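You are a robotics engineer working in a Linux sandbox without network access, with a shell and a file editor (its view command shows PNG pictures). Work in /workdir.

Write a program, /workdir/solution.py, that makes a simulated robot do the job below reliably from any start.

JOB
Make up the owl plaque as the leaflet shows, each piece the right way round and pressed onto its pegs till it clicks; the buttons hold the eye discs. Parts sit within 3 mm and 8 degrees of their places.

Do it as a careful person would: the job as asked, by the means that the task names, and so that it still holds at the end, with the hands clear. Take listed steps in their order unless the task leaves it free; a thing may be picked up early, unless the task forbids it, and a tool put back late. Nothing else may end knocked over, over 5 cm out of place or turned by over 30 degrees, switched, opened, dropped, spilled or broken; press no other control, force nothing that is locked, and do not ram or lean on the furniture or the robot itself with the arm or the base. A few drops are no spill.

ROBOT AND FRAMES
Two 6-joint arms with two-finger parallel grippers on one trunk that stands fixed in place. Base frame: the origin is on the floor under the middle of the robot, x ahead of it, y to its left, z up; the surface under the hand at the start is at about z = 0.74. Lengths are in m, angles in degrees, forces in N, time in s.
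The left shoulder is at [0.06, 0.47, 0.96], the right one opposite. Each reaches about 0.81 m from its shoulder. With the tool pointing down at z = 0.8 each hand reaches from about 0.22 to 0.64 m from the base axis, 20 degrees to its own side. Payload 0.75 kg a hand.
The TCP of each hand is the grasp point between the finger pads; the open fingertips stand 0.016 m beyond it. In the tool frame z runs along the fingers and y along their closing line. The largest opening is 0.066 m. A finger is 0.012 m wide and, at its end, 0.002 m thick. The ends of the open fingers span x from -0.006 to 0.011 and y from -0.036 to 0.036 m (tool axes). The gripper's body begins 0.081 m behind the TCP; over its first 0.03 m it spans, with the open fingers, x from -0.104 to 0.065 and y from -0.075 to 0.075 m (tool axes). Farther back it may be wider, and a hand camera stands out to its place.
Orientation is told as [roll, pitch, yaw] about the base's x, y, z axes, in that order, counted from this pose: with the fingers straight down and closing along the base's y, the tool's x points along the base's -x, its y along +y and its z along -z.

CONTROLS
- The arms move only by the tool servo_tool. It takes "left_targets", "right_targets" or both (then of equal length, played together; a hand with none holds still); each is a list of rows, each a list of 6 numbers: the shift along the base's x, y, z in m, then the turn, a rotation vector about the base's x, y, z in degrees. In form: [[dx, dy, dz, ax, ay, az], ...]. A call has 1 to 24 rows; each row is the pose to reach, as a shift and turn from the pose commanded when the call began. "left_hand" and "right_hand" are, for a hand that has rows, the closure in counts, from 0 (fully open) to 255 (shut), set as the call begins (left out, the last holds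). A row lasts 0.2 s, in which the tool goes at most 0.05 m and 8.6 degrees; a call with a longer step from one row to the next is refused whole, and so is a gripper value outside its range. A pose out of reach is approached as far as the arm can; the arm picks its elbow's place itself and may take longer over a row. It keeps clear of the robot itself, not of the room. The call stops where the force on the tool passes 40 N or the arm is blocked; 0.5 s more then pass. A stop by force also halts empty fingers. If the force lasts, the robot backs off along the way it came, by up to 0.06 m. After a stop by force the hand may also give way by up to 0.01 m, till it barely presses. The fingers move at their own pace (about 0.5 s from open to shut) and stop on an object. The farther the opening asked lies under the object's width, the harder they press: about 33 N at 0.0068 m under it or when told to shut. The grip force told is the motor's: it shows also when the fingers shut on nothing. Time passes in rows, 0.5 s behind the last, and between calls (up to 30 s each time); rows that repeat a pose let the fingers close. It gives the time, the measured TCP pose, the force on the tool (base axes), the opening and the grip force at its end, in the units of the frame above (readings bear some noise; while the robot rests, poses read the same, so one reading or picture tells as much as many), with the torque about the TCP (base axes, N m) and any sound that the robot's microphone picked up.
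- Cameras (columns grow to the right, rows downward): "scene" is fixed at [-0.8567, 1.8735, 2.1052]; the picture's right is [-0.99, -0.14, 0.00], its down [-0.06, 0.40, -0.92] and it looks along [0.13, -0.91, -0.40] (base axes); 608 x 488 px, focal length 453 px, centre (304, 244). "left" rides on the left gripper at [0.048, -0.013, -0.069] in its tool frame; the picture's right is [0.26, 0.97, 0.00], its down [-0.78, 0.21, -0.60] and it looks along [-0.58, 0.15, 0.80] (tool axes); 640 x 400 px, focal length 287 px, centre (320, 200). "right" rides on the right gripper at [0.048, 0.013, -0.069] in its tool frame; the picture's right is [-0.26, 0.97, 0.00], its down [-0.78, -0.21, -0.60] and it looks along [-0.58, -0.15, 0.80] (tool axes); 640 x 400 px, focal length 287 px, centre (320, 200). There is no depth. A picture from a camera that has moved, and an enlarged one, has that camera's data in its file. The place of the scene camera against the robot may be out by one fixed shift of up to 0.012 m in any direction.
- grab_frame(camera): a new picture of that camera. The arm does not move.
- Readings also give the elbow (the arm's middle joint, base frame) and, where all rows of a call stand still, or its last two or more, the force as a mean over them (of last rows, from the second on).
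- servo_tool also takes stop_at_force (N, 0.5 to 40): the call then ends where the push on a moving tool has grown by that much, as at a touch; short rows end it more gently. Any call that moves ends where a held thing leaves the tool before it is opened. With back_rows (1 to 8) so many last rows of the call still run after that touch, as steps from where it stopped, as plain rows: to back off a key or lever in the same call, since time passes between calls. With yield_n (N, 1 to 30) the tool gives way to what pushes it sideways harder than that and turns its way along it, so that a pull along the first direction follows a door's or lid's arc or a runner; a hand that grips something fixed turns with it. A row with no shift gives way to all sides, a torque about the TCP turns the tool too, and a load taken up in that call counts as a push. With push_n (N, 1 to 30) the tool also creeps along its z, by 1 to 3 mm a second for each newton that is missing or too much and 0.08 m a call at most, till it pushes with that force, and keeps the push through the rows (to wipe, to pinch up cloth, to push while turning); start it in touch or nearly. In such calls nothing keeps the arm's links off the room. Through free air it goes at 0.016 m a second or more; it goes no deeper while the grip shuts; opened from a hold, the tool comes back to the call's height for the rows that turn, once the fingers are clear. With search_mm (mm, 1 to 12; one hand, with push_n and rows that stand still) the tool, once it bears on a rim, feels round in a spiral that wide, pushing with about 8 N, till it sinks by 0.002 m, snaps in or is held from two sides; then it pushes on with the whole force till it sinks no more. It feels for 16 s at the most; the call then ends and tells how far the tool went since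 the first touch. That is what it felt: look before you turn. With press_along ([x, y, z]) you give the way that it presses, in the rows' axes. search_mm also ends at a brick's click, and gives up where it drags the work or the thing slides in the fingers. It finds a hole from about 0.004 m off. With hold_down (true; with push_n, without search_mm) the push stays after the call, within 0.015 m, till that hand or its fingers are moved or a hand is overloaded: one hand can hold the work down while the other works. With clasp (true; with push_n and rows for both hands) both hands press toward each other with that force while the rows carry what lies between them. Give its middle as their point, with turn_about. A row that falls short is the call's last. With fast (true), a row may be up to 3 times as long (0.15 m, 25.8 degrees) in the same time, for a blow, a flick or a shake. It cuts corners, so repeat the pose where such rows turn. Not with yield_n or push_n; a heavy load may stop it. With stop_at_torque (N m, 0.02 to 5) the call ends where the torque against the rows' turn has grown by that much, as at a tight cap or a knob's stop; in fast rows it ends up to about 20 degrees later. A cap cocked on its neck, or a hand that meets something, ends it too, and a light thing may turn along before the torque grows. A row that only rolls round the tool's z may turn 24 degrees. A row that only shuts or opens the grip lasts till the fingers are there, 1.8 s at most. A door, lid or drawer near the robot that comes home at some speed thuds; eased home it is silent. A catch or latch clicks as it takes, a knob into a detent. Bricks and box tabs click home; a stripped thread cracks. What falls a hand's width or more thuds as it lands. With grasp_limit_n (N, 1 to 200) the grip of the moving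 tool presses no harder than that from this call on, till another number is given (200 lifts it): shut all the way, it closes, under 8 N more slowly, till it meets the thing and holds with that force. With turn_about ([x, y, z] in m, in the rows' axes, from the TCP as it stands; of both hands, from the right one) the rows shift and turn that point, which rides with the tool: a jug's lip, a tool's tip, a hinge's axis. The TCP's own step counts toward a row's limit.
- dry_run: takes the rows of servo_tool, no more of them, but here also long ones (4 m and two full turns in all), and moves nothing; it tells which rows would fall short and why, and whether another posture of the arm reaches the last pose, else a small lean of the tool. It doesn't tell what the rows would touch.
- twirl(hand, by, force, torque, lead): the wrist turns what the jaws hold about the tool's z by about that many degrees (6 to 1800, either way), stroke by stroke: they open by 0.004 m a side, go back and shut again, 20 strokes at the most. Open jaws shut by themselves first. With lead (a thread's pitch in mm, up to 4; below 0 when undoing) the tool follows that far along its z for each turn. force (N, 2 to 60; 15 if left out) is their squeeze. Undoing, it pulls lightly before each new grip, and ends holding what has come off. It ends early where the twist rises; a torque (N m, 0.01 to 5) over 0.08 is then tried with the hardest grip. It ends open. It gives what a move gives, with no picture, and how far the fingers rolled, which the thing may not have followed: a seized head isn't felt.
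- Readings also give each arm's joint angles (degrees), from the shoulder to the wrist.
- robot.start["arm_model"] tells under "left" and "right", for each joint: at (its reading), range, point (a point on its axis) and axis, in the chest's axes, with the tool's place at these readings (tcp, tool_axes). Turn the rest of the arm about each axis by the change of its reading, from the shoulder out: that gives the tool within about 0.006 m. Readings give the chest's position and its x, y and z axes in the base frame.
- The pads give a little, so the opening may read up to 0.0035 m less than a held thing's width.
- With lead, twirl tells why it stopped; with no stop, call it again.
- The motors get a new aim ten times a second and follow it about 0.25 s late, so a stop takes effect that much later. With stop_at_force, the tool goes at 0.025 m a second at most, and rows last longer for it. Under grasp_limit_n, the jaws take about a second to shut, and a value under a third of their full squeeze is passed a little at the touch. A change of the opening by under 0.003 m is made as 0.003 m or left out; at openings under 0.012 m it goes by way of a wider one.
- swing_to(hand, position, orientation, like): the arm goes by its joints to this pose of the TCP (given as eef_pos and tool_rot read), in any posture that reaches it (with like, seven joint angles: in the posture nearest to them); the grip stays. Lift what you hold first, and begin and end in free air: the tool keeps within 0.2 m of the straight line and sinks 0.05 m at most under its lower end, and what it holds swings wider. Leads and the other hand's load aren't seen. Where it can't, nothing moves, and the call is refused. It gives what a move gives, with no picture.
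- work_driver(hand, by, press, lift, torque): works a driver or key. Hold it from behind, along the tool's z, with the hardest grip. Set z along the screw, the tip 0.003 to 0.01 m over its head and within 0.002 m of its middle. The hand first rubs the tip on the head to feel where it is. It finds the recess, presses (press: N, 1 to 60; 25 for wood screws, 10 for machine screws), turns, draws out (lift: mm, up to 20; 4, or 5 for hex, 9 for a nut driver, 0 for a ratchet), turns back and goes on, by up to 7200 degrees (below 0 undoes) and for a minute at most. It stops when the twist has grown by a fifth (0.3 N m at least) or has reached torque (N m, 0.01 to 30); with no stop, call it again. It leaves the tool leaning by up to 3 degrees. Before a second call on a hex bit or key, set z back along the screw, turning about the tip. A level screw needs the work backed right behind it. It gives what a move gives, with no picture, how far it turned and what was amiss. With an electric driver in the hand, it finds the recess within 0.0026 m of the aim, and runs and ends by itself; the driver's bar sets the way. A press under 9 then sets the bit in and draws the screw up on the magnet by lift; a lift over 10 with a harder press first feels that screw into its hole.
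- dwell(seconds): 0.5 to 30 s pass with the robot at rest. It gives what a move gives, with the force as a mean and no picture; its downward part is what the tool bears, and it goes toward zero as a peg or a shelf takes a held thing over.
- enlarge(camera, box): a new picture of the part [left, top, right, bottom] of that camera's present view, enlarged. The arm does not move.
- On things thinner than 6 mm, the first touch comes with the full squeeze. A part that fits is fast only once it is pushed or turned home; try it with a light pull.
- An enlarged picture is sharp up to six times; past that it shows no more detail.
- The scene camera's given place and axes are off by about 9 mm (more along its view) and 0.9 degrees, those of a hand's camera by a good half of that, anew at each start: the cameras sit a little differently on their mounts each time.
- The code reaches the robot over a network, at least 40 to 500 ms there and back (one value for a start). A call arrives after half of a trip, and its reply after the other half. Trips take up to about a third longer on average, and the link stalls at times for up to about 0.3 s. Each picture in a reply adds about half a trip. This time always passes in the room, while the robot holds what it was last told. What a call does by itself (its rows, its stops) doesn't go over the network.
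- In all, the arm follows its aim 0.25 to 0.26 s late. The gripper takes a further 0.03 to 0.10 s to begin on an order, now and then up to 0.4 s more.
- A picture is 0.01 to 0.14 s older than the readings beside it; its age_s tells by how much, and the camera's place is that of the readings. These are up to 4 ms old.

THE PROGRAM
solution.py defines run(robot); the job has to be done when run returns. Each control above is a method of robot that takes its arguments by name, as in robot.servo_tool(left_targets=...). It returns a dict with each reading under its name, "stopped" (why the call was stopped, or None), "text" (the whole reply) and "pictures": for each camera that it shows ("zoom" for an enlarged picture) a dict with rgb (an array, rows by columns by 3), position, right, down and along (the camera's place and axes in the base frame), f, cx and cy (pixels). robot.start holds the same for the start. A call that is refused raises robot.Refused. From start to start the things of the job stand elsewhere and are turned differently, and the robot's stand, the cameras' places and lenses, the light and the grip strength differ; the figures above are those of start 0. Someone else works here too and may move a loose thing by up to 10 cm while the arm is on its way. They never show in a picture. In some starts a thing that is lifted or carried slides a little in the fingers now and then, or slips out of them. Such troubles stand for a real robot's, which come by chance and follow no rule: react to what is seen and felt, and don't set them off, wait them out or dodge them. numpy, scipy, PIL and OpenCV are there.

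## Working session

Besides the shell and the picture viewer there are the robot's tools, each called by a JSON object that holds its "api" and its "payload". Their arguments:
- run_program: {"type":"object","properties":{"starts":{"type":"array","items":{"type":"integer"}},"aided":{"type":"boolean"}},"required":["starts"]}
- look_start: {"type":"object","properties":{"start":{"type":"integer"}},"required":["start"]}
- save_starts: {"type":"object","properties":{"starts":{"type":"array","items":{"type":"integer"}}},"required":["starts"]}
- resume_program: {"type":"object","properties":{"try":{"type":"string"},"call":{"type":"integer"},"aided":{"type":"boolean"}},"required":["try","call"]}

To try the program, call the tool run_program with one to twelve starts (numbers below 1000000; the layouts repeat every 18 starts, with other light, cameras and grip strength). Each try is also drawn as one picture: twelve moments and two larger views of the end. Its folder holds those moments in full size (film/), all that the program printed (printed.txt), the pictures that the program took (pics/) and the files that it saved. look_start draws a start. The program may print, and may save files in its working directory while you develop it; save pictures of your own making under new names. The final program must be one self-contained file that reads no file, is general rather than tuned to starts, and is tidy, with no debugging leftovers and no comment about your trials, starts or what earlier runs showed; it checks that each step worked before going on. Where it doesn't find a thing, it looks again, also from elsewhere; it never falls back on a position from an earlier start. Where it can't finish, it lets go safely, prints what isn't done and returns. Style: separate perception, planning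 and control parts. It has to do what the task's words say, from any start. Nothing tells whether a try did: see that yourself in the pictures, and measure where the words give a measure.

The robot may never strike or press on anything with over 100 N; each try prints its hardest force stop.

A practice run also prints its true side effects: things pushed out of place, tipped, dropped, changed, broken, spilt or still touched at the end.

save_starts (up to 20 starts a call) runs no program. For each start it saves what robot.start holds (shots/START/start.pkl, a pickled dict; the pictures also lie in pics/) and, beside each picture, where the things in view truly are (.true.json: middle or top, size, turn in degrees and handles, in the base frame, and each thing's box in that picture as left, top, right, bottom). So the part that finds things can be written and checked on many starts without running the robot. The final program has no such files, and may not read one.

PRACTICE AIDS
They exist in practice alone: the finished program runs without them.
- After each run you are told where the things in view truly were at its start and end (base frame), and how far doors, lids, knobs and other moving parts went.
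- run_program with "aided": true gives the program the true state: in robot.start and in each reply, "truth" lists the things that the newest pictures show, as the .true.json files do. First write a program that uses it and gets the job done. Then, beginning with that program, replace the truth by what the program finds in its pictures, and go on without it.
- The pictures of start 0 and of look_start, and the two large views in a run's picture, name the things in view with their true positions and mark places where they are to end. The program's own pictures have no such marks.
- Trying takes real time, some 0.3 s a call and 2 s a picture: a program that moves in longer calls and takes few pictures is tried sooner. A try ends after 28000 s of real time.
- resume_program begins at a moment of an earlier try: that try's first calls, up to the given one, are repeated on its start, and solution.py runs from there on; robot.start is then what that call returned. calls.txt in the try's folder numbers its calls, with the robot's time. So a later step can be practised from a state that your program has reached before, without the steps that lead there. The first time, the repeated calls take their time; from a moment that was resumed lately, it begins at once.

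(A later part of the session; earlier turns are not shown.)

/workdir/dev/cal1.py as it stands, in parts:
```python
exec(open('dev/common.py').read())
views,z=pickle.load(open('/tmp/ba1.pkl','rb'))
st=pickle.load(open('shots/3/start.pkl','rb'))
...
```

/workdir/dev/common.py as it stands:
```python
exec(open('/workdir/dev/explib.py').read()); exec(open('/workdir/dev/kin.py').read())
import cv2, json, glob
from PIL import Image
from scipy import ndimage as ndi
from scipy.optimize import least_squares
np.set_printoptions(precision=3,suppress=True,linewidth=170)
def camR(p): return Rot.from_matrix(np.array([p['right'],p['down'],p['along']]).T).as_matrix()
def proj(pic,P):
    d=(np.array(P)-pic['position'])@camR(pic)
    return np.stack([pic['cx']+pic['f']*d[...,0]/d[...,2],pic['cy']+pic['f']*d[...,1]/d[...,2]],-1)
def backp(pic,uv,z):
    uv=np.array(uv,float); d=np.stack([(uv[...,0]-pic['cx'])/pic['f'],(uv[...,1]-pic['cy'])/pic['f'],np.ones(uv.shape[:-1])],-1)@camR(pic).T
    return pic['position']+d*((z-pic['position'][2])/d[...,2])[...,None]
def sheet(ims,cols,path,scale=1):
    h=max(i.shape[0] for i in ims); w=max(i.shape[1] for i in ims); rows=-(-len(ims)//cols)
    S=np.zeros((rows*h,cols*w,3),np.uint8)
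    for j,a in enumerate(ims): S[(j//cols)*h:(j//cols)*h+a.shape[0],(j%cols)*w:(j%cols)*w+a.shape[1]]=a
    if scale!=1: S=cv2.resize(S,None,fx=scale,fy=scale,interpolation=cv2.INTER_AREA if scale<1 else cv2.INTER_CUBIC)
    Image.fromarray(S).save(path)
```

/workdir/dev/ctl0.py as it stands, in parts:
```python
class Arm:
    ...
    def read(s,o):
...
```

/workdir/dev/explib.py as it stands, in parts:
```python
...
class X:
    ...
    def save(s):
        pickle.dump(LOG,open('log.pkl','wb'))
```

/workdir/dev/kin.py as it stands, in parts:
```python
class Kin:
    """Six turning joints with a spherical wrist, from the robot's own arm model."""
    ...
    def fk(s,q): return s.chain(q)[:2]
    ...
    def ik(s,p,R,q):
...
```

```bash
cd /workdir && cut -c1-150 runs/007_start3/printed.txt | tr -s ' ' | head -110
```

```text
clock: 8.7
left_eef_pos: [0.2996, 0.3502, 1.0021]
left_tool_rot: [-0.2, 0.5, 0.0]
left_contact_force: [4.2, -1.6, 1.2]
left_torque: [0.15, 0.08, 0.02]
left_gripper_width: 0.066
left_gripper_force: 0.0
left_joint angles: [26.3, -15.8, 0.0, 117.9, 0.4, 78.2, 26.2]
left_elbow: [0.0379, 0.481, 1.265]
right_eef_pos: [0.36, -0.1515, 0.8486]
right_tool_rot: [-0.1, 0.3, 19.7]
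right_contact_force: [1.3, 1.3, 2.6]
right_torque: [-0.1, 0.15, -0.01]
right_gripper_width: 0.066
right_gripper_force: 0.1
right_joint angles: [46.7, 25.5, 0.0, 95.9, 0.1, 58.9, 26.9]
right_elbow: [0.1859, -0.337, 1.2051]
chest position: [0.0001, 0.0, 0.96]
chest axes: [[1.0, 0.0, 0.0], [0.0, 1.0, 0.0], [0.0, 0.0, 1.0]]
swing qc [0. 0. 0. 0. 0. 0.] q [-0.16 0.17 0.02 0.06 0.18 0.1 ] p [ 0. -1.5 -1.4] F [1.3, 1.3, 2.6] 8.7
zero qc [0. 0. 0. 0. 0. 0.] q [-0.12 0.2 0.06 -0.03 0.14 0.1 ] p [-0.1 -1.6 -1.8] F [0.7, 1.5, 3.1] 9.5
zero qc [0. 0. 0. 0. 0. 0.] q [-0.13 0.23 0.08 -0.02 0.18 0.09] p [-0.3 -1.9 -2.1] F [1.3, 1.5, 2.2] 10.3
zero qc [0. 0. 0. 0. 0. 0.] q [-0.13 0.23 0.13 -0.02 0.12 0.09] p [-0.4 -1.9 -2.3] F [0.7, 0.3, 3.3] 11.1
zero qc [0. 0. 0. 0. 0. 0.] q [-0.13 0.23 0.16 -0.02 0.07 0.09] p [-0.4 -2. -2.5] F [1.0, 0.5, 2.3] 11.9
zero qc [0. 0. 0. 0. 0. 0.] q [-0.13 0.23 0.18 -0.02 0.07 0.09] p [-0.5 -2.1 -2.6] F [0.5, 0.1, 3.2] 12.7
zero qc [0. 0. 0. 0. 0. 0.] q [-0.1 0.31 0.15 -0.03 0.08 0.1 ] p [-0.6 -1.9 -3. ] F [-0.4, 0.2, 2.5] 13.5
zero qc [0. 0. 0. 0. 0. 0.] q [-0.1 0.31 0.17 -0.02 0.08 0.1 ] p [-0.7 -2. -3.1] F [-0.6, -0.7, 2.1] 14.3
zero qc [0. 0. 0. 0. 0. 0.] q [-0.1 0.32 0.17 -0.02 0.09 0.11] p [-0.8 -2. -3.2] F [-0.1, -0.8, 3.2] 15.1
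zero qc [0. 0. 0. 0. 0. 0.] q [-0.1 0.35 0.17 -0.02 0.08 0.11] p [-0.8 -2. -3.4] F [0.6, -0.2, 3.2] 15.9
zero qc [0. 0. 0. 0. 0. 0.] q [-0.1 0.33 0.22 -0.02 0.05 0.11] p [-0.9 -2.1 -3.5] F [-0.3, -0.2, 1.7] 16.6
dwell qc [0. 0. 0. 0. 0. 0.] q [-0.09 0.35 0.25 -0.04 0.03 0.11] p [-1. -2.3 -3.8] F [-0.3, 0.5, 2.8] 18.3
dwell qc [0. 0. 0. 0. 0. 0.] q [-0.09 0.39 0.24 -0.02 0.04 0.11] p [-1.1 -2.3 -4.1] F [-0.6, -0.9, 2.3] 19.9
dwell qc [0. 0. 0. 0. 0. 0.] q [-0.09 0.41 0.27 -0.02 0.03 0.11] p [-1.2 -2.4 -4.3] F [0.2, -0.1, 1.6] 21.5
dwell qc [0. 0. 0. 0. 0. 0.] q [-0.09 0.38 0.32 -0.02 -0.01 0.11] p [-1.3 -2.5 -4.3] F [-1.0, -1.2, 1.7] 23.1
dwell qc [0. 0. 0. 0. 0. 0.] q [-0.07 0.4 0.3 -0.05 0.02 0.13] p [-1.4 -2.5 -4.4] F [-0.4, -0.6, 1.7] 24.7
zero6 qc [0. 0. 0. 0. 0. 0.] q [-0.07 0.4 0.35 -0.05 -0.02 0.13] p [-1.5 -2.6 -4.6] F [-0.8, -0.9, 1.9] 26.5
zero6 qc [0. 0. 0. 0. 0. 0.] q [-0.07 0.42 0.35 -0.05 -0.03 0.13] p [-1.5 -2.6 -4.8] F [-0.4, -0.4, 2.1] 28.3
zero6 qc [0. 0. 0. 0. 0. 0.] q [-0.08 0.47 0.33 -0.04 -0.02 0.12] p [-1.4 -2.6 -5. ] F [-1.6, -1.2, 1.6] 30.1
zero6 qc [0. 0. 0. 0. 0. 0.] q [-0.08 0.47 0.35 -0.06 -0.02 0.08] p [-1.5 -2.7 -5.1] F [-0.2, -1.2, 2.0] 31.9
zero6 qc [0. 0. 0. 0. 0. 0.] q [-0.08 0.48 0.35 -0.06 -0.03 0.08] p [-1.5 -2.7 -5.2] F [-1.5, -0.5, 1.2] 33.7
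j1 qc [0.15 0. 0. 0. 0. 0. ] q [-0.05 0.5 0.33 -0.04 -0.02 0.19] p [-1.7 -2.5 -5.3] F [-2.2, -2.9, 1.7] 34.5
j1 qc [0.3 0. 0. 0. 0. 0. ] q [ 0.11 0.47 0.36 -0.11 0.11 0.18] p [-2.8 -2.3 -5.2] F [-3.6, -4.0, 0.9] 35.3
j1 qc [0.45 0. 0. 0. 0. 0. ] q [ 0.29 0.54 0.29 -0.12 0.17 0.17] p [-3.7 -1.3 -5.4] F [-3.7, -4.5, -0.2] 36.1
j1 qc [0.6 0. 0. 0. 0. 0. ] q [ 0.39 0.53 0.29 -0.01 0.16 -0.1 ] p [-4.5 -0.5 -5.3] F [-2.1, -0.8, 1.0] 36.9
j1 qc [0.75 0. 0. 0. 0. 0. ] q [ 0.55 0.56 0.22 -0.03 0.07 -0.12] p [-4.9 0.8 -5.3] F [-0.2, -0.5, 2.0] 37.7
j1 qc [0.9 0. 0. 0. 0. 0. ] q [ 0.66 0.54 0.27 -0.02 -0.01 -0.07] p [-5.5 1.4 -5.3] F [1.4, 0.8, 2.1] 38.5
j1 qc [1.05 0. 0. 0. 0. 0. ] q [ 1.04 0.53 0.31 -0.03 -0. -0.07] p [-7.8 3.1 -5.4] F [-1.9, -2.4, -0.2] 39.3
j1 qc [1.2 0. 0. 0. 0. 0. ] q [ 1.11 0.55 0.28 -0.02 0.05 -0.09] p [-8.2 3.5 -5.4] F [0.2, -0.6, 0.2] 40.1
j1 qc [1.35 0. 0. 0. 0. 0. ] q [ 1.25 0.6 0.21 -0. 0.07 0.02] p [-8.9 4.4 -5.5] F [-2.0, -2.0, -0.1] 40.9
j1 qc [1.5 0. 0. 0. 0. 0. ] q [ 1.38 0.62 0.22 -0.01 0.06 0.19] p [-9.6 5. -5.7] F [-1.6, -2.1, -0.1] 41.7
j1 qc [1.35 0. 0. 0. 0. 0. ] q [ 1.38 0.61 0.24 -0.01 0.07 0.19] p [-9.7 4.9 -5.7] F [-3.3, -2.4, -0.1] 42.5
j1 qc [1.2 0. 0. 0. 0. 0. ] q [ 1.38 0.61 0.24 -0.01 0.07 0.19] p [-9.7 4.9 -5.7] F [-1.8, -2.6, 0.4] 43.3
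j1 qc [1.05 0. 0. 0. 0. 0. ] q [ 1.23 0.59 0.25 -0.01 0.08 0.02] p [-8.9 4.1 -5.6] F [-1.3, -1.4, -0.1] 44.1
j1 qc [0.9 0. 0. 0. 0. 0. ] q [ 1.08 0.59 0.25 -0.05 0.1 -0.1 ] p [-8. 3.2 -5.6] F [-2.8, -2.8, 1.0] 44.9
j1 qc [0.75 0. 0. 0. 0. 0. ] q [ 0.85 0.58 0.25 0.05 0.09 -0.09] p [-6.9 2.3 -5.5] F [0.9, 1.3, 1.5] 45.7
j1 qc [0.6 0. 0. 0. 0. 0. ] q [ 0.71 0.6 0.25 0.07 0.07 -0.17] p [-6.2 1.6 -5.7] F [-0.9, 0.3, 0.8] 46.5
j1 qc [0.45 0. 0. 0. 0. 0. ] q [ 0.63 0.58 0.27 0.06 0.18 -0.1 ] p [-6. 0.8 -5.6] F [-4.3, -4.5, 0.8] 47.3
j1 qc [0.3 0. 0. 0. 0. 0. ] q [ 0.59 0.58 0.24 0.1 0.27 -0.08] p [-6. 0.6 -5.5] F [-4.1, -2.7, 1.2] 48.1
j1 qc [0.15 0. 0. 0. 0. 0. ] q [ 0.36 0.65 0.21 0.05 0.25 -0.08] p [-4.5 -0.5 -5.9] F [-2.6, -2.5, 0.8] 48.9
j1 qc [0. 0. 0. 0. 0. 0.] q [-0. 0.6 0.23 0.14 0.26 -0.19] p [-2.7 -2.3 -5.6] F [0.3, 0.4, 1.3] 49.7
j1 qc [-0.15 0. 0. 0. 0. 0. ] q [-0.12 0.58 0.29 0.19 0.2 -0.21] p [-2.3 -2.9 -5.7] F [-0.7, -0.1, 0.6] 50.5
j1 qc [-0.3 0. 0. 0. 0. 0. ] q [-0.25 0.61 0.27 0.18 0.18 -0.32] p [-1.4 -3.5 -5.8] F [-1.1, -0.5, 0.5] 51.3
j1 qc [-0.45 0. 0. 0. 0. 0. ] q [-0.26 0.59 0.27 -0.14 0.21 0.1 ] p [-0.7 -4.3 -5.7] F [-0.7, -1.3, 1.0] 52.3
j1 qc [-0.6 0. 0. 0. 0. 0. ] q [-0.42 0.6 0.26 0.01 0.23 -0.16] p [-0.2 -4.8 -5.7] F [-0.3, 0.4, 1.2] 53.1
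j1 qc [-0.75 0. 0. 0. 0. 0. ] q [-0.74 0.61 0.27 0.14 0.2 -0.31] p [ 1.3 -6.2 -5.8] F [1.2, 1.4, 2.0] 53.9
j1 qc [-0.9 0. 0. 0. 0. 0. ] q [-0.74 0.6 0.31 0.16 0.17 -0.26] p [ 1.2 -6.2 -5.9] F [0.4, -0.2, 0.9] 54.7
j1 qc [-0.75 0. 0. 0. 0. 0. ] q [-0.74 0.61 0.31 0.16 0.16 -0.26] p [ 1.2 -6.2 -6. ] F [2.3, 3.1, 1.0] 55.5
j1 qc [-0.6 0. 0. 0. 0. 0. ] q [-0.75 0.6 0.32 0.16 0.16 -0.27] p [ 1.2 -6.3 -6. ] F [1.0, 0.4, -0.1] 56.3
j1 qc [-0.45 0. 0. 0. 0. 0. ] q [-0.73 0.61 0.33 0.15 0.16 -0.1 ] p [ 1.1 -6.3 -6.1] F [0.3, -0.5, 0.5] 57.0
j1 qc [-0.3 0. 0. 0. 0. 0. ] q [-0.26 0.65 0.3 -0.21 0.13 0.08] p [-0.6 -4.4 -6.3] F [-0.1, 0.6, 0.3] 57.9
j1 qc [-0.15 0. 0. 0. 0. 0. ] q [-0.26 0.68 0.25 -0.03 0.17 0.08] p [-0.9 -4. -6.3] F [-1.3, -1.2, -0.7] 58.7
j1 qc [0. 0. 0. 0. 0. 0.] q [-0.24 0.66 0.29 0.09 0.17 -0.3 ] p [-1.4 -3.8 -6.3] F [1.4, 0.3, 0.9] 59.6
j5 qc [0. 0. 0. 0. 0.15 0. ] q [-0.25 0.68 0.28 0.14 0.16 -0.31] p [-1.4 -3.7 -6.4] F [1.6, 0.7, 1.0] 60.4
j5 qc [0. 0. 0. 0. 0.3 0. ] q [-0.19 0.66 0.29 0.09 0.37 -0.17] p [-2.2 -4. -6.3] F [-2.3, -1.6, -0.3] 61.3
j5 qc [0. 0. 0. 0. 0.45 0. ] q [-0.19 0.66 0.29 0.09 0.37 -0.17] p [-2.2 -4. -6.3] F [-0.1, 0.2, 1.6] 62.1
j5 qc [0. 0. 0. 0. 0.6 0. ] q [-0.12 0.66 0.29 0.1 0.37 -0.09] p [-2.6 -3.6 -6.3] F [2.1, 2.4, 1.0] 62.9
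j5 qc [0. 0. 0. 0. 0.75 0. ] q [-0.09 0.66 0.31 0.09 0.37 -0.02] p [-2.8 -3.6 -6.4] F [3.3, 1.9, 0.6] 63.7
j5 qc [0. 0. 0. 0. 0.9 0. ] q [-0.1 0.67 0.44 0.07 0.38 -0.02] p [-3.3 -4.3 -7. ] F [3.1, 3.1, 0.5] 64.5
j5 qc [0. 0. 0. 0. 1.05 0. ] q [-0.1 0.67 0.46 0.07 0.49 0.03] p [-3.6 -4.7 -7.1] F [3.6, 2.7, 0.8] 65.3
j5 qc [0. 0. 0. 0. 1.2 0. ] q [-0.1 0.65 0.51 0.07 0.46 0.03] p [-3.8 -4.8 -7.2] F [1.6, 1.6, -0.8] 66.1
j5 qc [0. 0. 0. 0. 1.35 0. ] q [-0.11 0.66 0.66 0.09 0.45 0.02] p [-4.4 -5.5 -7.9] F [4.3, 3.3, -0.1] 66.9
j5 qc [0. 0. 0. 0. 1.5 0. ] q [-0.1 0.67 0.65 -0.3 1.16 0.21] p [-5.2 -8. -7.8] F [0.0, -1.0, -1.1] 67.8
j5 qc [0. 0. 0. 0. 1.35 0. ] q [-0.08 0.68 0.63 -0.24 1.15 0.21] p [-5.4 -7.7 -7.8] F [-1.8, -1.9, -1.6] 68.6
j5 qc [0. 0. 0. 0. 1.2 0. ] q [-0.07 0.66 0.64 -0.23 1.16 0.21] p [-5.5 -7.7 -7.7] F [-3.5, -4.8, -1.0] 69.3
j5 qc [0. 0. 0. 0. 1.05 0. ] q [-0.09 0.67 0.58 -0.22 1.29 0.2 ] p [-5.5 -7.8 -7.5] F [-5.1, -4.1, -0.6] 70.2
j5 qc [0. 0. 0. 0. 0.9 0. ] q [-0.1 0.64 0.57 -0.13 0.78 0.23] p [-4.3 -6.3 -7.3] F [0.3, -0.3, 1.1] 71.0
j5 qc [0. 0. 0. 0. 0.75 0. ] q [-0.11 0.65 0.56 -0.13 0.77 0.22] p [-4.2 -6.3 -7.3] F [0.4, 0.4, 0.1] 71.8
j5 qc [0. 0. 0. 0. 0.6 0. ] q [-0.1 0.66 0.56 -0.13 0.77 0.23] p [-4.3 -6.2 -7.4] F [1.0, 0.1, 1.4] 72.6
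j5 qc [0. 0. 0. 0. 0.45 0. ] q [-0.1 0.65 0.55 -0.13 0.77 0.23] p [-4.2 -6.2 -7.3] F [-3.3, -4.4, -0.2] 73.4
j5 qc [0. 0. 0. 0. 0.3 0. ] q [-0.08 0.65 0.56 -0.12 0.29 0.24] p [-3.3 -4.9 -7.4] F [-1.7, -2.5, 0.9] 74.2
j5 qc [0. 0. 0. 0. 0.15 0. ] q [-0.08 0.66 0.54 -0.12 0.29 0.24] p [-3.2 -4.8 -7.4] F [-1.3, -1.4, 0.0] 75.0
j5 qc [0. 0. 0. 0. 0. 0.] q [-0.08 0.68 0.51 -0.08 0.3 0.23] p [-3.2 -4.7 -7.4] F [-1.9, -3.2, 0.7] 75.8
j5 qc [ 0. 0. 0. 0. -0.15 0. ] q [-0.09 0.66 0.4 -0.13 0.27 0.24] p [-2.5 -4.2 -6.8] F [-4.9, -5.4, 0.6] 76.6
j5 qc [ 0. 0. 0. 0. -0.3 0. ] q [-0.06 0.66 0.35 -0.1 -0.29 -0.15] p [-1.2 -2.3 -6.6] F [1.9, 3.0, -0.2] 77.4
j5 qc [ 0. 0. 0. 0. -0.45 0. ] q [-0.05 0.68 0.34 -0.09 -0.31 -0.15] p [-1.2 -2.2 -6.7] F [-0.3, 0.1, 1.6] 78.2
j5 qc [ 0. 0. 0. 0. -0.6 0. ] q [-0.05 0.69 0.33 -0.12 -0.31 -0.19] p [-1.1 -2.2 -6.7] F [-4.9, -3.6, 0.4] 79.0
j5 qc [ 0. 0. 0. 0. -0.75 0. ] q [-0.08 0.69 0.29 -0.04 -0.29 -0.23] p [-1. -2.1 -6.6] F [-3.9, -4.5, -0.2] 79.8
j5 qc [ 0. 0. 0. 0. -0.9 0. ] q [-0.03 0.73 0.26 -0.2 -0.39 -0.11] p [-0.6 -1.8 -6.7] F [-2.0, -1.0, 0.5] 80.6
j5 qc [ 0. 0. 0. 0. -0.75 0. ] q [-0.02 0.73 0.25 -0.19 -0.43 -0.06] p [-0.5 -1.6 -6.7] F [-1.4, -1.3, 0.8] 81.4
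j5 qc [ 0. 0. 0. 0. -0.6 0. ] q [-0.03 0.73 0.25 -0.06 -0.45 -0.1 ] p [-0.7 -1.3 -6.7] F [-3.8, -4.6, 0.3] 82.2
j5 qc [ 0. 0. 0. 0. -0.45 0. ] q [-0.03 0.72 0.25 -0.06 -0.44 -0.1 ] p [-0.7 -1.3 -6.6] F [-1.8, -1.2, 0.1] 83.0
j5 qc [ 0. 0. 0. 0. -0.3 0. ] q [-0.02 0.74 0.24 -0.05 -0.45 -0.1 ] p [-0.7 -1.2 -6.7] F [-0.1, 0.6, 0.8] 83.8
j5 qc [ 0. 0. 0. 0. -0.15 0. ] q [-0.02 0.74 0.23 -0.1 -0.25 -0.08] p [-1.1 -1.8 -6.7] F [-2.1, -1.7, -0.8] 84.6
j5 qc [0. 0. 0. 0. 0. 0.] q [-0.02 0.74 0.23 -0.1 -0.25 -0.08] p [-1.1 -1.8 -6.7] F [1.2, 0.4, -0.5] 85.4
j3 qc [0. 0. 0.15 0. 0. 0. ] q [-0.02 0.73 0.39 -0.12 -0.22 -0.08] p [-1.8 -2.6 -7.3] F [3.1, 2.8, 0.2] 86.2
j3 qc [0. 0. 0.3 0. 0. 0. ] q [-0.03 0.74 0.4 -0.11 -0.19 -0.09] p [-1.9 -2.8 -7.4] F [1.1, 1.9, 0.9] 87.0
j3 qc [0. 0. 0.45 0. 0. 0. ] q [-0.02 0.73 0.55 0.12 -0.12 -0.19] p [-3.2 -3.1 -8. ] F [1.6, 1.0, -0.5] 87.9
j3 qc [0. 0. 0.6 0. 0. 0. ] q [-0.01 0.73 0.64 0.08 -0.14 -0.18] p [-3.5 -3.5 -8.4] F [2.6, 2.6, 0.8] 88.8
j3 qc [0. 0. 0.75 0. 0. 0. ] q [-0.04 0.77 0.79 0.07 -0.11 -0.19] p [-4.1 -4.5 -9.3] F [1.9, 2.6, 1.1] 89.7
j3 qc [0. 0. 0.9 0. 0. 0. ] q [-0.02 0.73 0.97 0.06 -0.12 -0.18] p [-4.9 -5.2 -9.8] F [2.8, 2.8, 0.1] 90.4
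```

```bash
cd /workdir && cat > dev/outl.py <<'E'
exec(open('dev/common.py').read())
views,z=pickle.load(open('/tmp/ba1.pkl','rb')); sc=51/52
# cameras in a frame with peg tops at z=0 (mm), perch row at x=-92*sc
cams=[]
for k,v in enumerate(views):
    if v['tag']!='view' or len(v['ids'])<8: continue
    x=z[15+6*k:21+6*k]; Rc=Rot.from_rotvec(x[:3]).as_matrix()@v['R']; tc=(v['t']+x[3:])*sc*1000
    p=dict(v['pic']); p.update(position=tc,right=Rc[:,0],down=Rc[:,1],along=Rc[:,2]); cams.append(p)
from scipy.spatial import cKDTree
C=[]
for p in cams:
    a=p['rgb'].astype(np.float32); ch=np.log((a[...,0]+8)/(a[...,2]+8))
    m=ch>0.05+np.median(ch[a.sum(2)>250])*0
    lo=np.median(ch[(a[...,1]>a[...,0]+10)&(a.sum(2)>250)]); hi=np.median(ch[(ch>lo+.4)&(a.sum(2)>200)])
    big=cv2.resize(cv2.GaussianBlur(ch,(0,0),.6),None,fx=4,fy=4,interpolation=cv2.INTER_LINEAR)
    m=(big>(lo+hi)/2).astype(np.uint8)
    cs=max(cv2.findContours(m,cv2.RETR_EXTERNAL,cv2.CHAIN_APPROX_NONE)[0],key=cv2.contourArea)[:,0].astype(float)
    cs=(ndi.gaussian_filter1d(cs,4,axis=0,mode='wrap')+.5)/4
    t=np.roll(cs,-6,0)-np.roll(cs,6,0); n=np.c_[-t[:,1],t[:,0]]; n/=np.linalg.norm(n,axis=1)[:,None]
    if m[tuple((cs[100]*4+n[100]*12).astype(int).clip(0,[2559,1599])[::-1])]: n=-n
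    o=(cs+n*7).astype(int); ok=(o[:,0]>0)&(o[:,0]<640)&(o[:,1]>0)&(o[:,1]<400); o=o.clip(0,[639,399])
    ok&=a[o[:,1],o[:,0]].sum(1)>230
    P=backp(p,cs,-8.); N=backp(p,cs+n,-8.)-P
    T=backp(p,np.roll(cs,-6,0),-8.)-backp(p,np.roll(cs,6,0),-8.); N2=np.c_[-T[:,1],T[:,0]]; N2*=np.sign((N2*N[:,:2]).sum(1))[:,None]; N2/=np.linalg.norm(N2,axis=1)[:,None]
    vis=((p['position'][:2]-P[:,:2])*N2).sum(1)/(p['position'][2]+8)
    C.append((p,cs[ok][::4],vis[ok][::4]))
def pts(ht,hb,which):
    out=[]
    for i,(p,cs,vis) in enumerate(C):
        m=vis<-.03 if which=='t' else vis>.1
        P=backp(p,cs[m],-ht if which=='t' else -hb)[:,:2]; P[:,1]=np.abs(P[:,1]); out.append(np.c_[P,np.full(len(P),i)])
    return np.vstack(out)
def scatter(P,Q=None):
    Q=P if Q is None else Q
    tr=cKDTree(Q[:,:2]); d,i=tr.query(P[::7,:2],150); nb=Q[i,:2]; c=nb.mean(1); u,s,vt=np.linalg.svd(nb-c[:,None],full_matrices=False)
    return np.median(np.abs(((P[::7,:2]-c)*vt[:,1]).sum(1)))
for ht in np.arange(5,10,.5): print(ht,scatter(pts(ht,0,'t')))
for hb in np.arange(12,19,.5): print('b',hb,scatter(pts(8,hb,'b'),pts(7.5,0,'t')))
P=pts(7.5,0,'t'); im=np.full((800,2000,3),255,np.uint8)
for g in range(-110,130,10): cv2.line(im,(int((g+120)*8),0),(int((g+120)*8),800),(220,220,220)); cv2.putText(im,str(g),(int((g+120)*8),790),0,.4,(0,0,0))
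for g in range(0,100,10): cv2.line(im,(0,760-g*8),(2000,760-g*8),(220,220,220))
for x,y,i in P: cv2.circle(im,(int((x+120)*8),int(760-y*8)),0,(200,0,0))
Image.fromarray(im).save('/tmp/v/a.png'); pickle.dump(C,open('/tmp/boardC.pkl','wb'))
E
python3 dev/outl.py
```

```text
5.0 0.48846031188685907
5.5 0.4105103731183183
6.0 0.3238956838115887
6.5 0.23338428292991434
7.0 0.1474229725188313
7.5 0.1526340582496153
8.0 0.19673611365949167
8.5 0.28529143962356696
9.0 0.3681293245651991
9.5 0.44674834477196956
b 12.0 0.6786872197298729
b 12.5 0.5669121250848137
b 13.0 0.4589709045042336
b 13.5 0.35142696559333275
b 14.0 0.2611503333815327
b 14.5 0.2070075806746905
b 15.0 0.14715217636189176
b 15.5 0.14557004230649664
b 16.0 0.1927129568054532
b 16.5 0.30619523048312225
b 17.0 0.4278694946777002
b 17.5 0.5500591812082027
b 18.0 0.6583836645518398
b 18.5 0.7720564222806251
```

View /tmp/v/a.png

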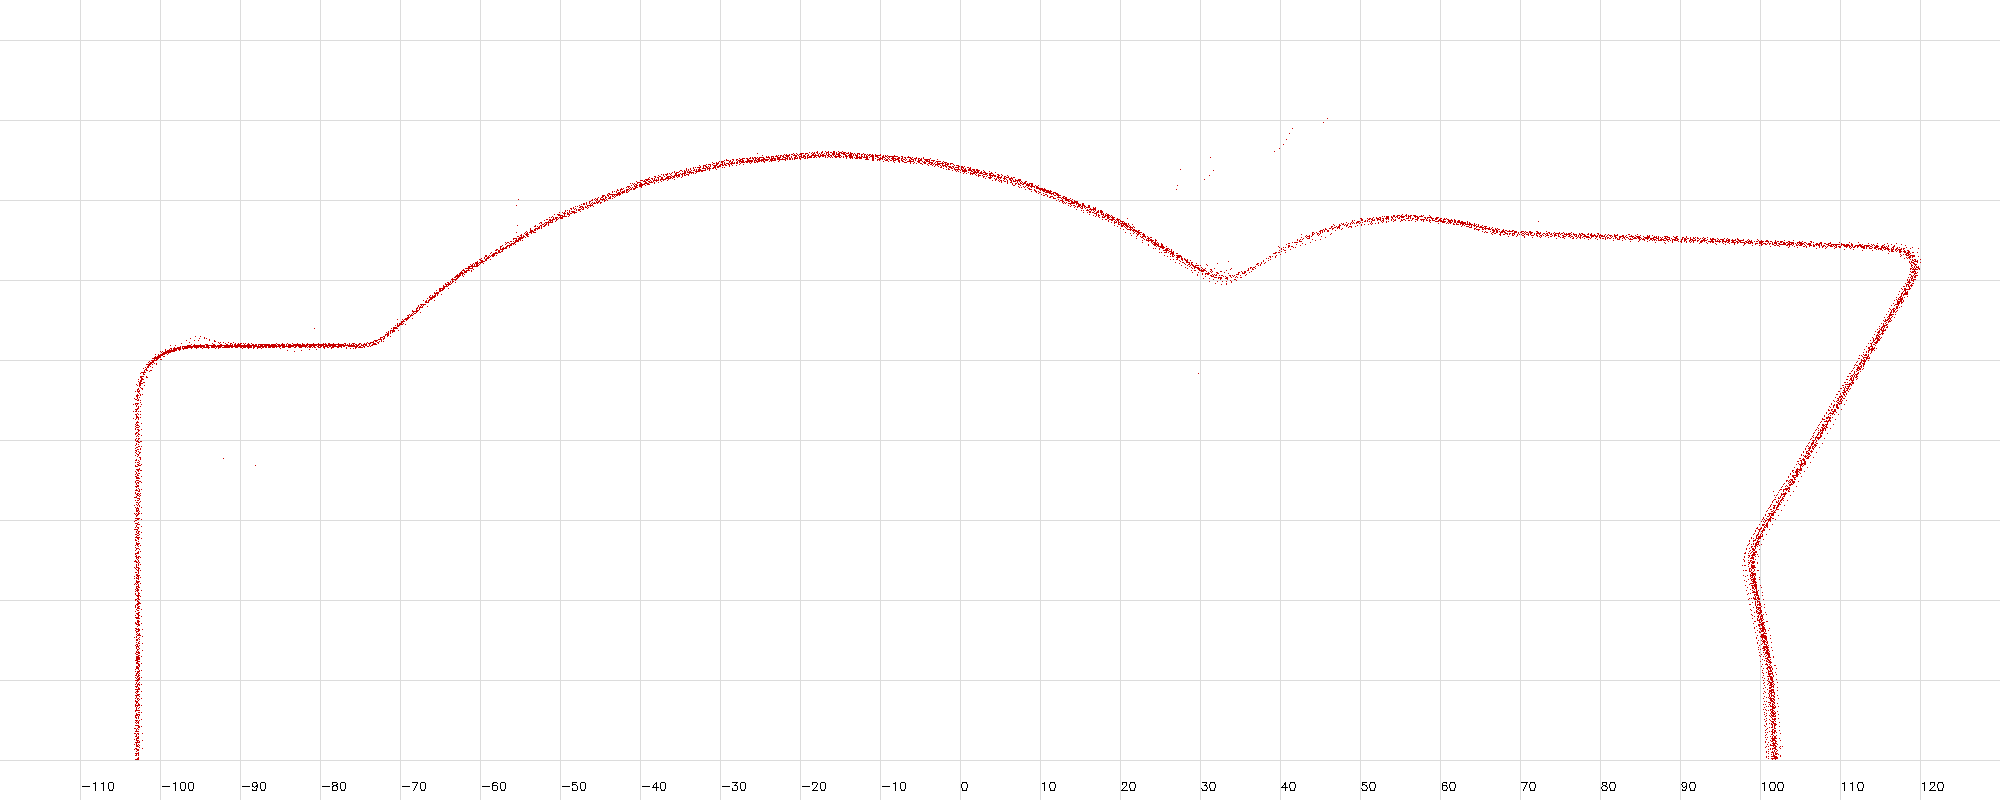

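```bash
cd /workdir && cat > dev/outl2.py <<'E'
exec(open('dev/common.py').read())
from scipy.spatial import cKDTree
views,z=pickle.load(open('/tmp/ba1.pkl','rb')); sc=51/52
st=pickle.load(open('shots/3/start.pkl','rb'))
# board outline
C=pickle.load(open('/tmp/boardC.pkl','rb'))
P=np.vstack([backp(p,cs[vis<-.03],-7.3)[:,:2] for p,cs,vis in C]); P[:,1]=np.abs(P[:,1]); P[:,0]+=.2
def refine(poly,P,step,it=3,win=1.2):
    poly=np.array(poly,float)
    for _ in range(it):
        s=np.r_[0,np.cumsum(np.linalg.norm(np.diff(poly,axis=0),axis=1))]; u=np.linspace(0,s[-1],int(s[-1]/step)+1)
        q=np.c_[np.interp(u,s,poly[:,0]),np.interp(u,s,poly[:,1])]
        t=np.gradient(ndi.gaussian_filter1d(q,1,axis=0,mode='nearest'),axis=0); t/=np.linalg.norm(t,axis=1)[:,None]; n=np.c_[-t[:,1],t[:,0]]
        for i in range(len(q)):
            d=P-q[i]; a=d@t[i]; b=d@n[i]; m=(np.abs(a)<step*.8)&(np.abs(b)<win)
            if m.sum()>=2: q[i]+=n[i]*np.median(b[m])
        q[0,1]=0; q[-1,1]=0; poly=q
    return poly
def simp(p,tol): return cv2.approxPolyDP((p*100).astype(np.float32),tol*100,False)[:,0]/100
b=refine([(-102.6,0),(-102.6,46),(-101,50),(-96,51.8),(-73,52),(-61,61.5),(-50,68),(-40,72),(-29,74.7),(-16,75.7),(-3,74.7),(9,72),(20,67.3),(33,60),(42,65),(55,68),(68,66),(117.5,64),(119.7,61.5),(98.8,25.5),(101.3,11),(101.9,0)],P,1.)
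print('board',np.round(simp(ndi.gaussian_filter1d(b,.6,axis=0,mode='nearest'),.09).astype(float),1).tolist())
cal={}
for h in ('right','left'):
    K=Kin(st,h); sg=1 if h=='left' else -1
    p0,R0_=K.p0,K.R0; pic=st['pictures'][h]; Rm=R0_.T@camR(pic); tm=R0_.T@(pic['position']-p0); print(h,tm*1000)
    def qof(pic,qg):
        R=camR(pic)@Rm.T; return K.ik(pic['position']-R@tm,R,qg)[0]
    def cam(x,q):
        p,R=K.fk(q+x[:6]); return R@Rot.from_rotvec(x[6:9]).as_matrix()@Rm,p+R@(tm+x[9:12])
    D=[]
    for k,v in enumerate(views):
        if v['h']!=h or (v['tag']!='view' and k%6): continue
        x=z[15+6*k:21+6*k]; D.append((qof(v['pic'],np.radians(np.array(v['rd'][h+'_joint angles'])[K.USED])),Rot.from_rotvec(x[:3]).as_matrix()@v['R'],(v['t']+x[3:])*sc+[.0002,0,0]))
    def res(x):
        r=[]
        for q,Rc,tc in D:
            Rt,t=cam(x,q); Rb=Rot.from_rotvec([0,0,x[15]]).as_matrix()
            r.append(np.r_[(t-(Rb@tc+[.3716,.012,.7555]+x[12:15]))*1000,np.degrees(Rot.from_matrix(Rt@(Rb@Rc).T).as_rotvec())*4])
        return np.r_[np.concatenate(r),x[:6]/.05*.5,x[6:9]/.01*.5,x[9:12]/.005*.5,x[12:15]/[.001,.001,.0003],x[15]/.01]
    r=least_squares(res,np.zeros(16),x_scale=.01); x=r.x
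    print(h,r.cost,np.degrees(x[:9]),x[9:15]*1000,np.degrees(x[15]))
    L=pickle.load(open('runs/006_start3/log.pkl','rb'))
    for i,(n,tag,k,o,c) in enumerate(L):
        if n=='servo_tool': last=o
        elif k['camera']==h:
            pic=dict(list(o['pictures'].values())[0]); q=qof(pic,np.radians(np.array(last[h+'_joint angles'])[K.USED])); R,t=cam(x,q)
            p,Rt=K.fk(q+x[:6])
            pic.update(position=t,right=R[:,0],down=R[:,1],along=R[:,2],tag=tag,h=h,n=n,tool=(p,Rt),w=last[h+'_gripper_width']); cal[i]=pic
pickle.dump(cal,open('/tmp/cal6.pkl','wb'))
ims=[]
for i,c in {140:(.292,-.271),144:(.375,-.178),150:(.504,-.301),156:(.538,-.136),191:(.377,.163),197:(.505,.134),203:(.456,.287)}.items():
    pic=cal[i]; yaw=np.radians({140:53,144:29,150:28+90,156:0,191:-141+90,197:-177+90,203:118+90}[i]); Rz=np.array([[np.cos(yaw),-np.sin(yaw)],[np.sin(yaw),np.cos(yaw)]])
    X,Y=np.meshgrid(np.arange(-75,75,.2)+.1,np.arange(32,-32,-.2)-.1)
    W=np.dstack([X,Y])/1000@Rz.T+c; W=np.dstack([W,np.full(X.shape,.7505)])
    uv=proj(pic,W).astype(np.float32)-.5
    im=cv2.remap(pic['rgb'],uv[...,0],uv[...,1],cv2.INTER_CUBIC); print(i,pic['tag'],((pic['position']-[*c,.7505])*1000).round(1))
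    ims.append(im.copy())
pickle.dump(ims,open('/tmp/rect.pkl','wb'))
for im in ims:
    for g in range(0,750,50): im[::4,g+25]=255
    for g in range(10,320,50): im[g,::4]=255
sheet(ims,2,'/tmp/v/a.png')
E
python3 dev/outl2.py
```

```text
board [[-102.6, 0.2], [-102.4, 11.0], [-102.5, 45.0], [-102.2, 46.9], [-101.9, 47.9], [-101.4, 48.8], [-100.8, 49.5], [-99.2, 50.7], [-98.3, 51.1], [-96.3, 51.5], [-93.3, 51.7], [-75.3, 51.8], [-73.4, 52.0], [-72.4, 52.4], [-70.8, 53.5], [-64.7, 58.7], [-61.5, 61.1], [-52.0, 66.7], [-47.5, 68.7], [-40.0, 71.7], [-33.3, 73.5], [-27.4, 74.7], [-16.4, 75.5], [-12.4, 75.4], [-3.5, 74.6], [4.3, 72.9], [8.2, 71.9], [12.0, 70.5], [20.3, 67.0], [30.6, 60.9], [32.5, 60.3], [33.4, 60.2], [35.4, 60.7], [41.4, 64.2], [46.0, 66.1], [49.9, 67.1], [55.9, 67.7], [60.8, 67.3], [66.7, 66.1], [69.7, 65.8], [113.7, 64.0], [116.7, 63.8], [117.6, 63.5], [118.5, 63.0], [119.0, 62.3], [119.2, 61.3], [119.1, 60.4], [118.7, 59.5], [100.7, 29.4], [99.4, 26.7], [99.1, 25.8], [99.1, 23.8], [99.3, 21.8], [101.3, 11.0], [101.9, 0.2]]
right [ 47.575  13.256 -69.322]
right 13.567387822263646 [-1.695  0.178 -0.828  1.914  4.273 -2.142 -0.229 -0.356 -0.127] [ 0.824  4.03  -0.335 -0.867 -0.689  0.005] -1.1472463158775215
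left [ 48.104 -12.759 -69.457]
left 7.890634594508722 [ 0.378 -0.36   0.74  -0.323 -1.379 -4.778  0.046 -0.319  0.199] [ 3.973 -1.763  1.328  0.433 -0.581 -0.007] -0.09515815308129749
140 disc [-12.3   8.4 190. ]
144 perch [-11.4   4.4 188.7]
150 wing [-14.5   2.8 186.9]
156 button [ -9.6  -3.7 177.9]
191 belly [ -5.    0.1 175.8]
197 beak [-10.1  -5.3 175.9]
203 wing [ -6.2   0.4 177.5]
```

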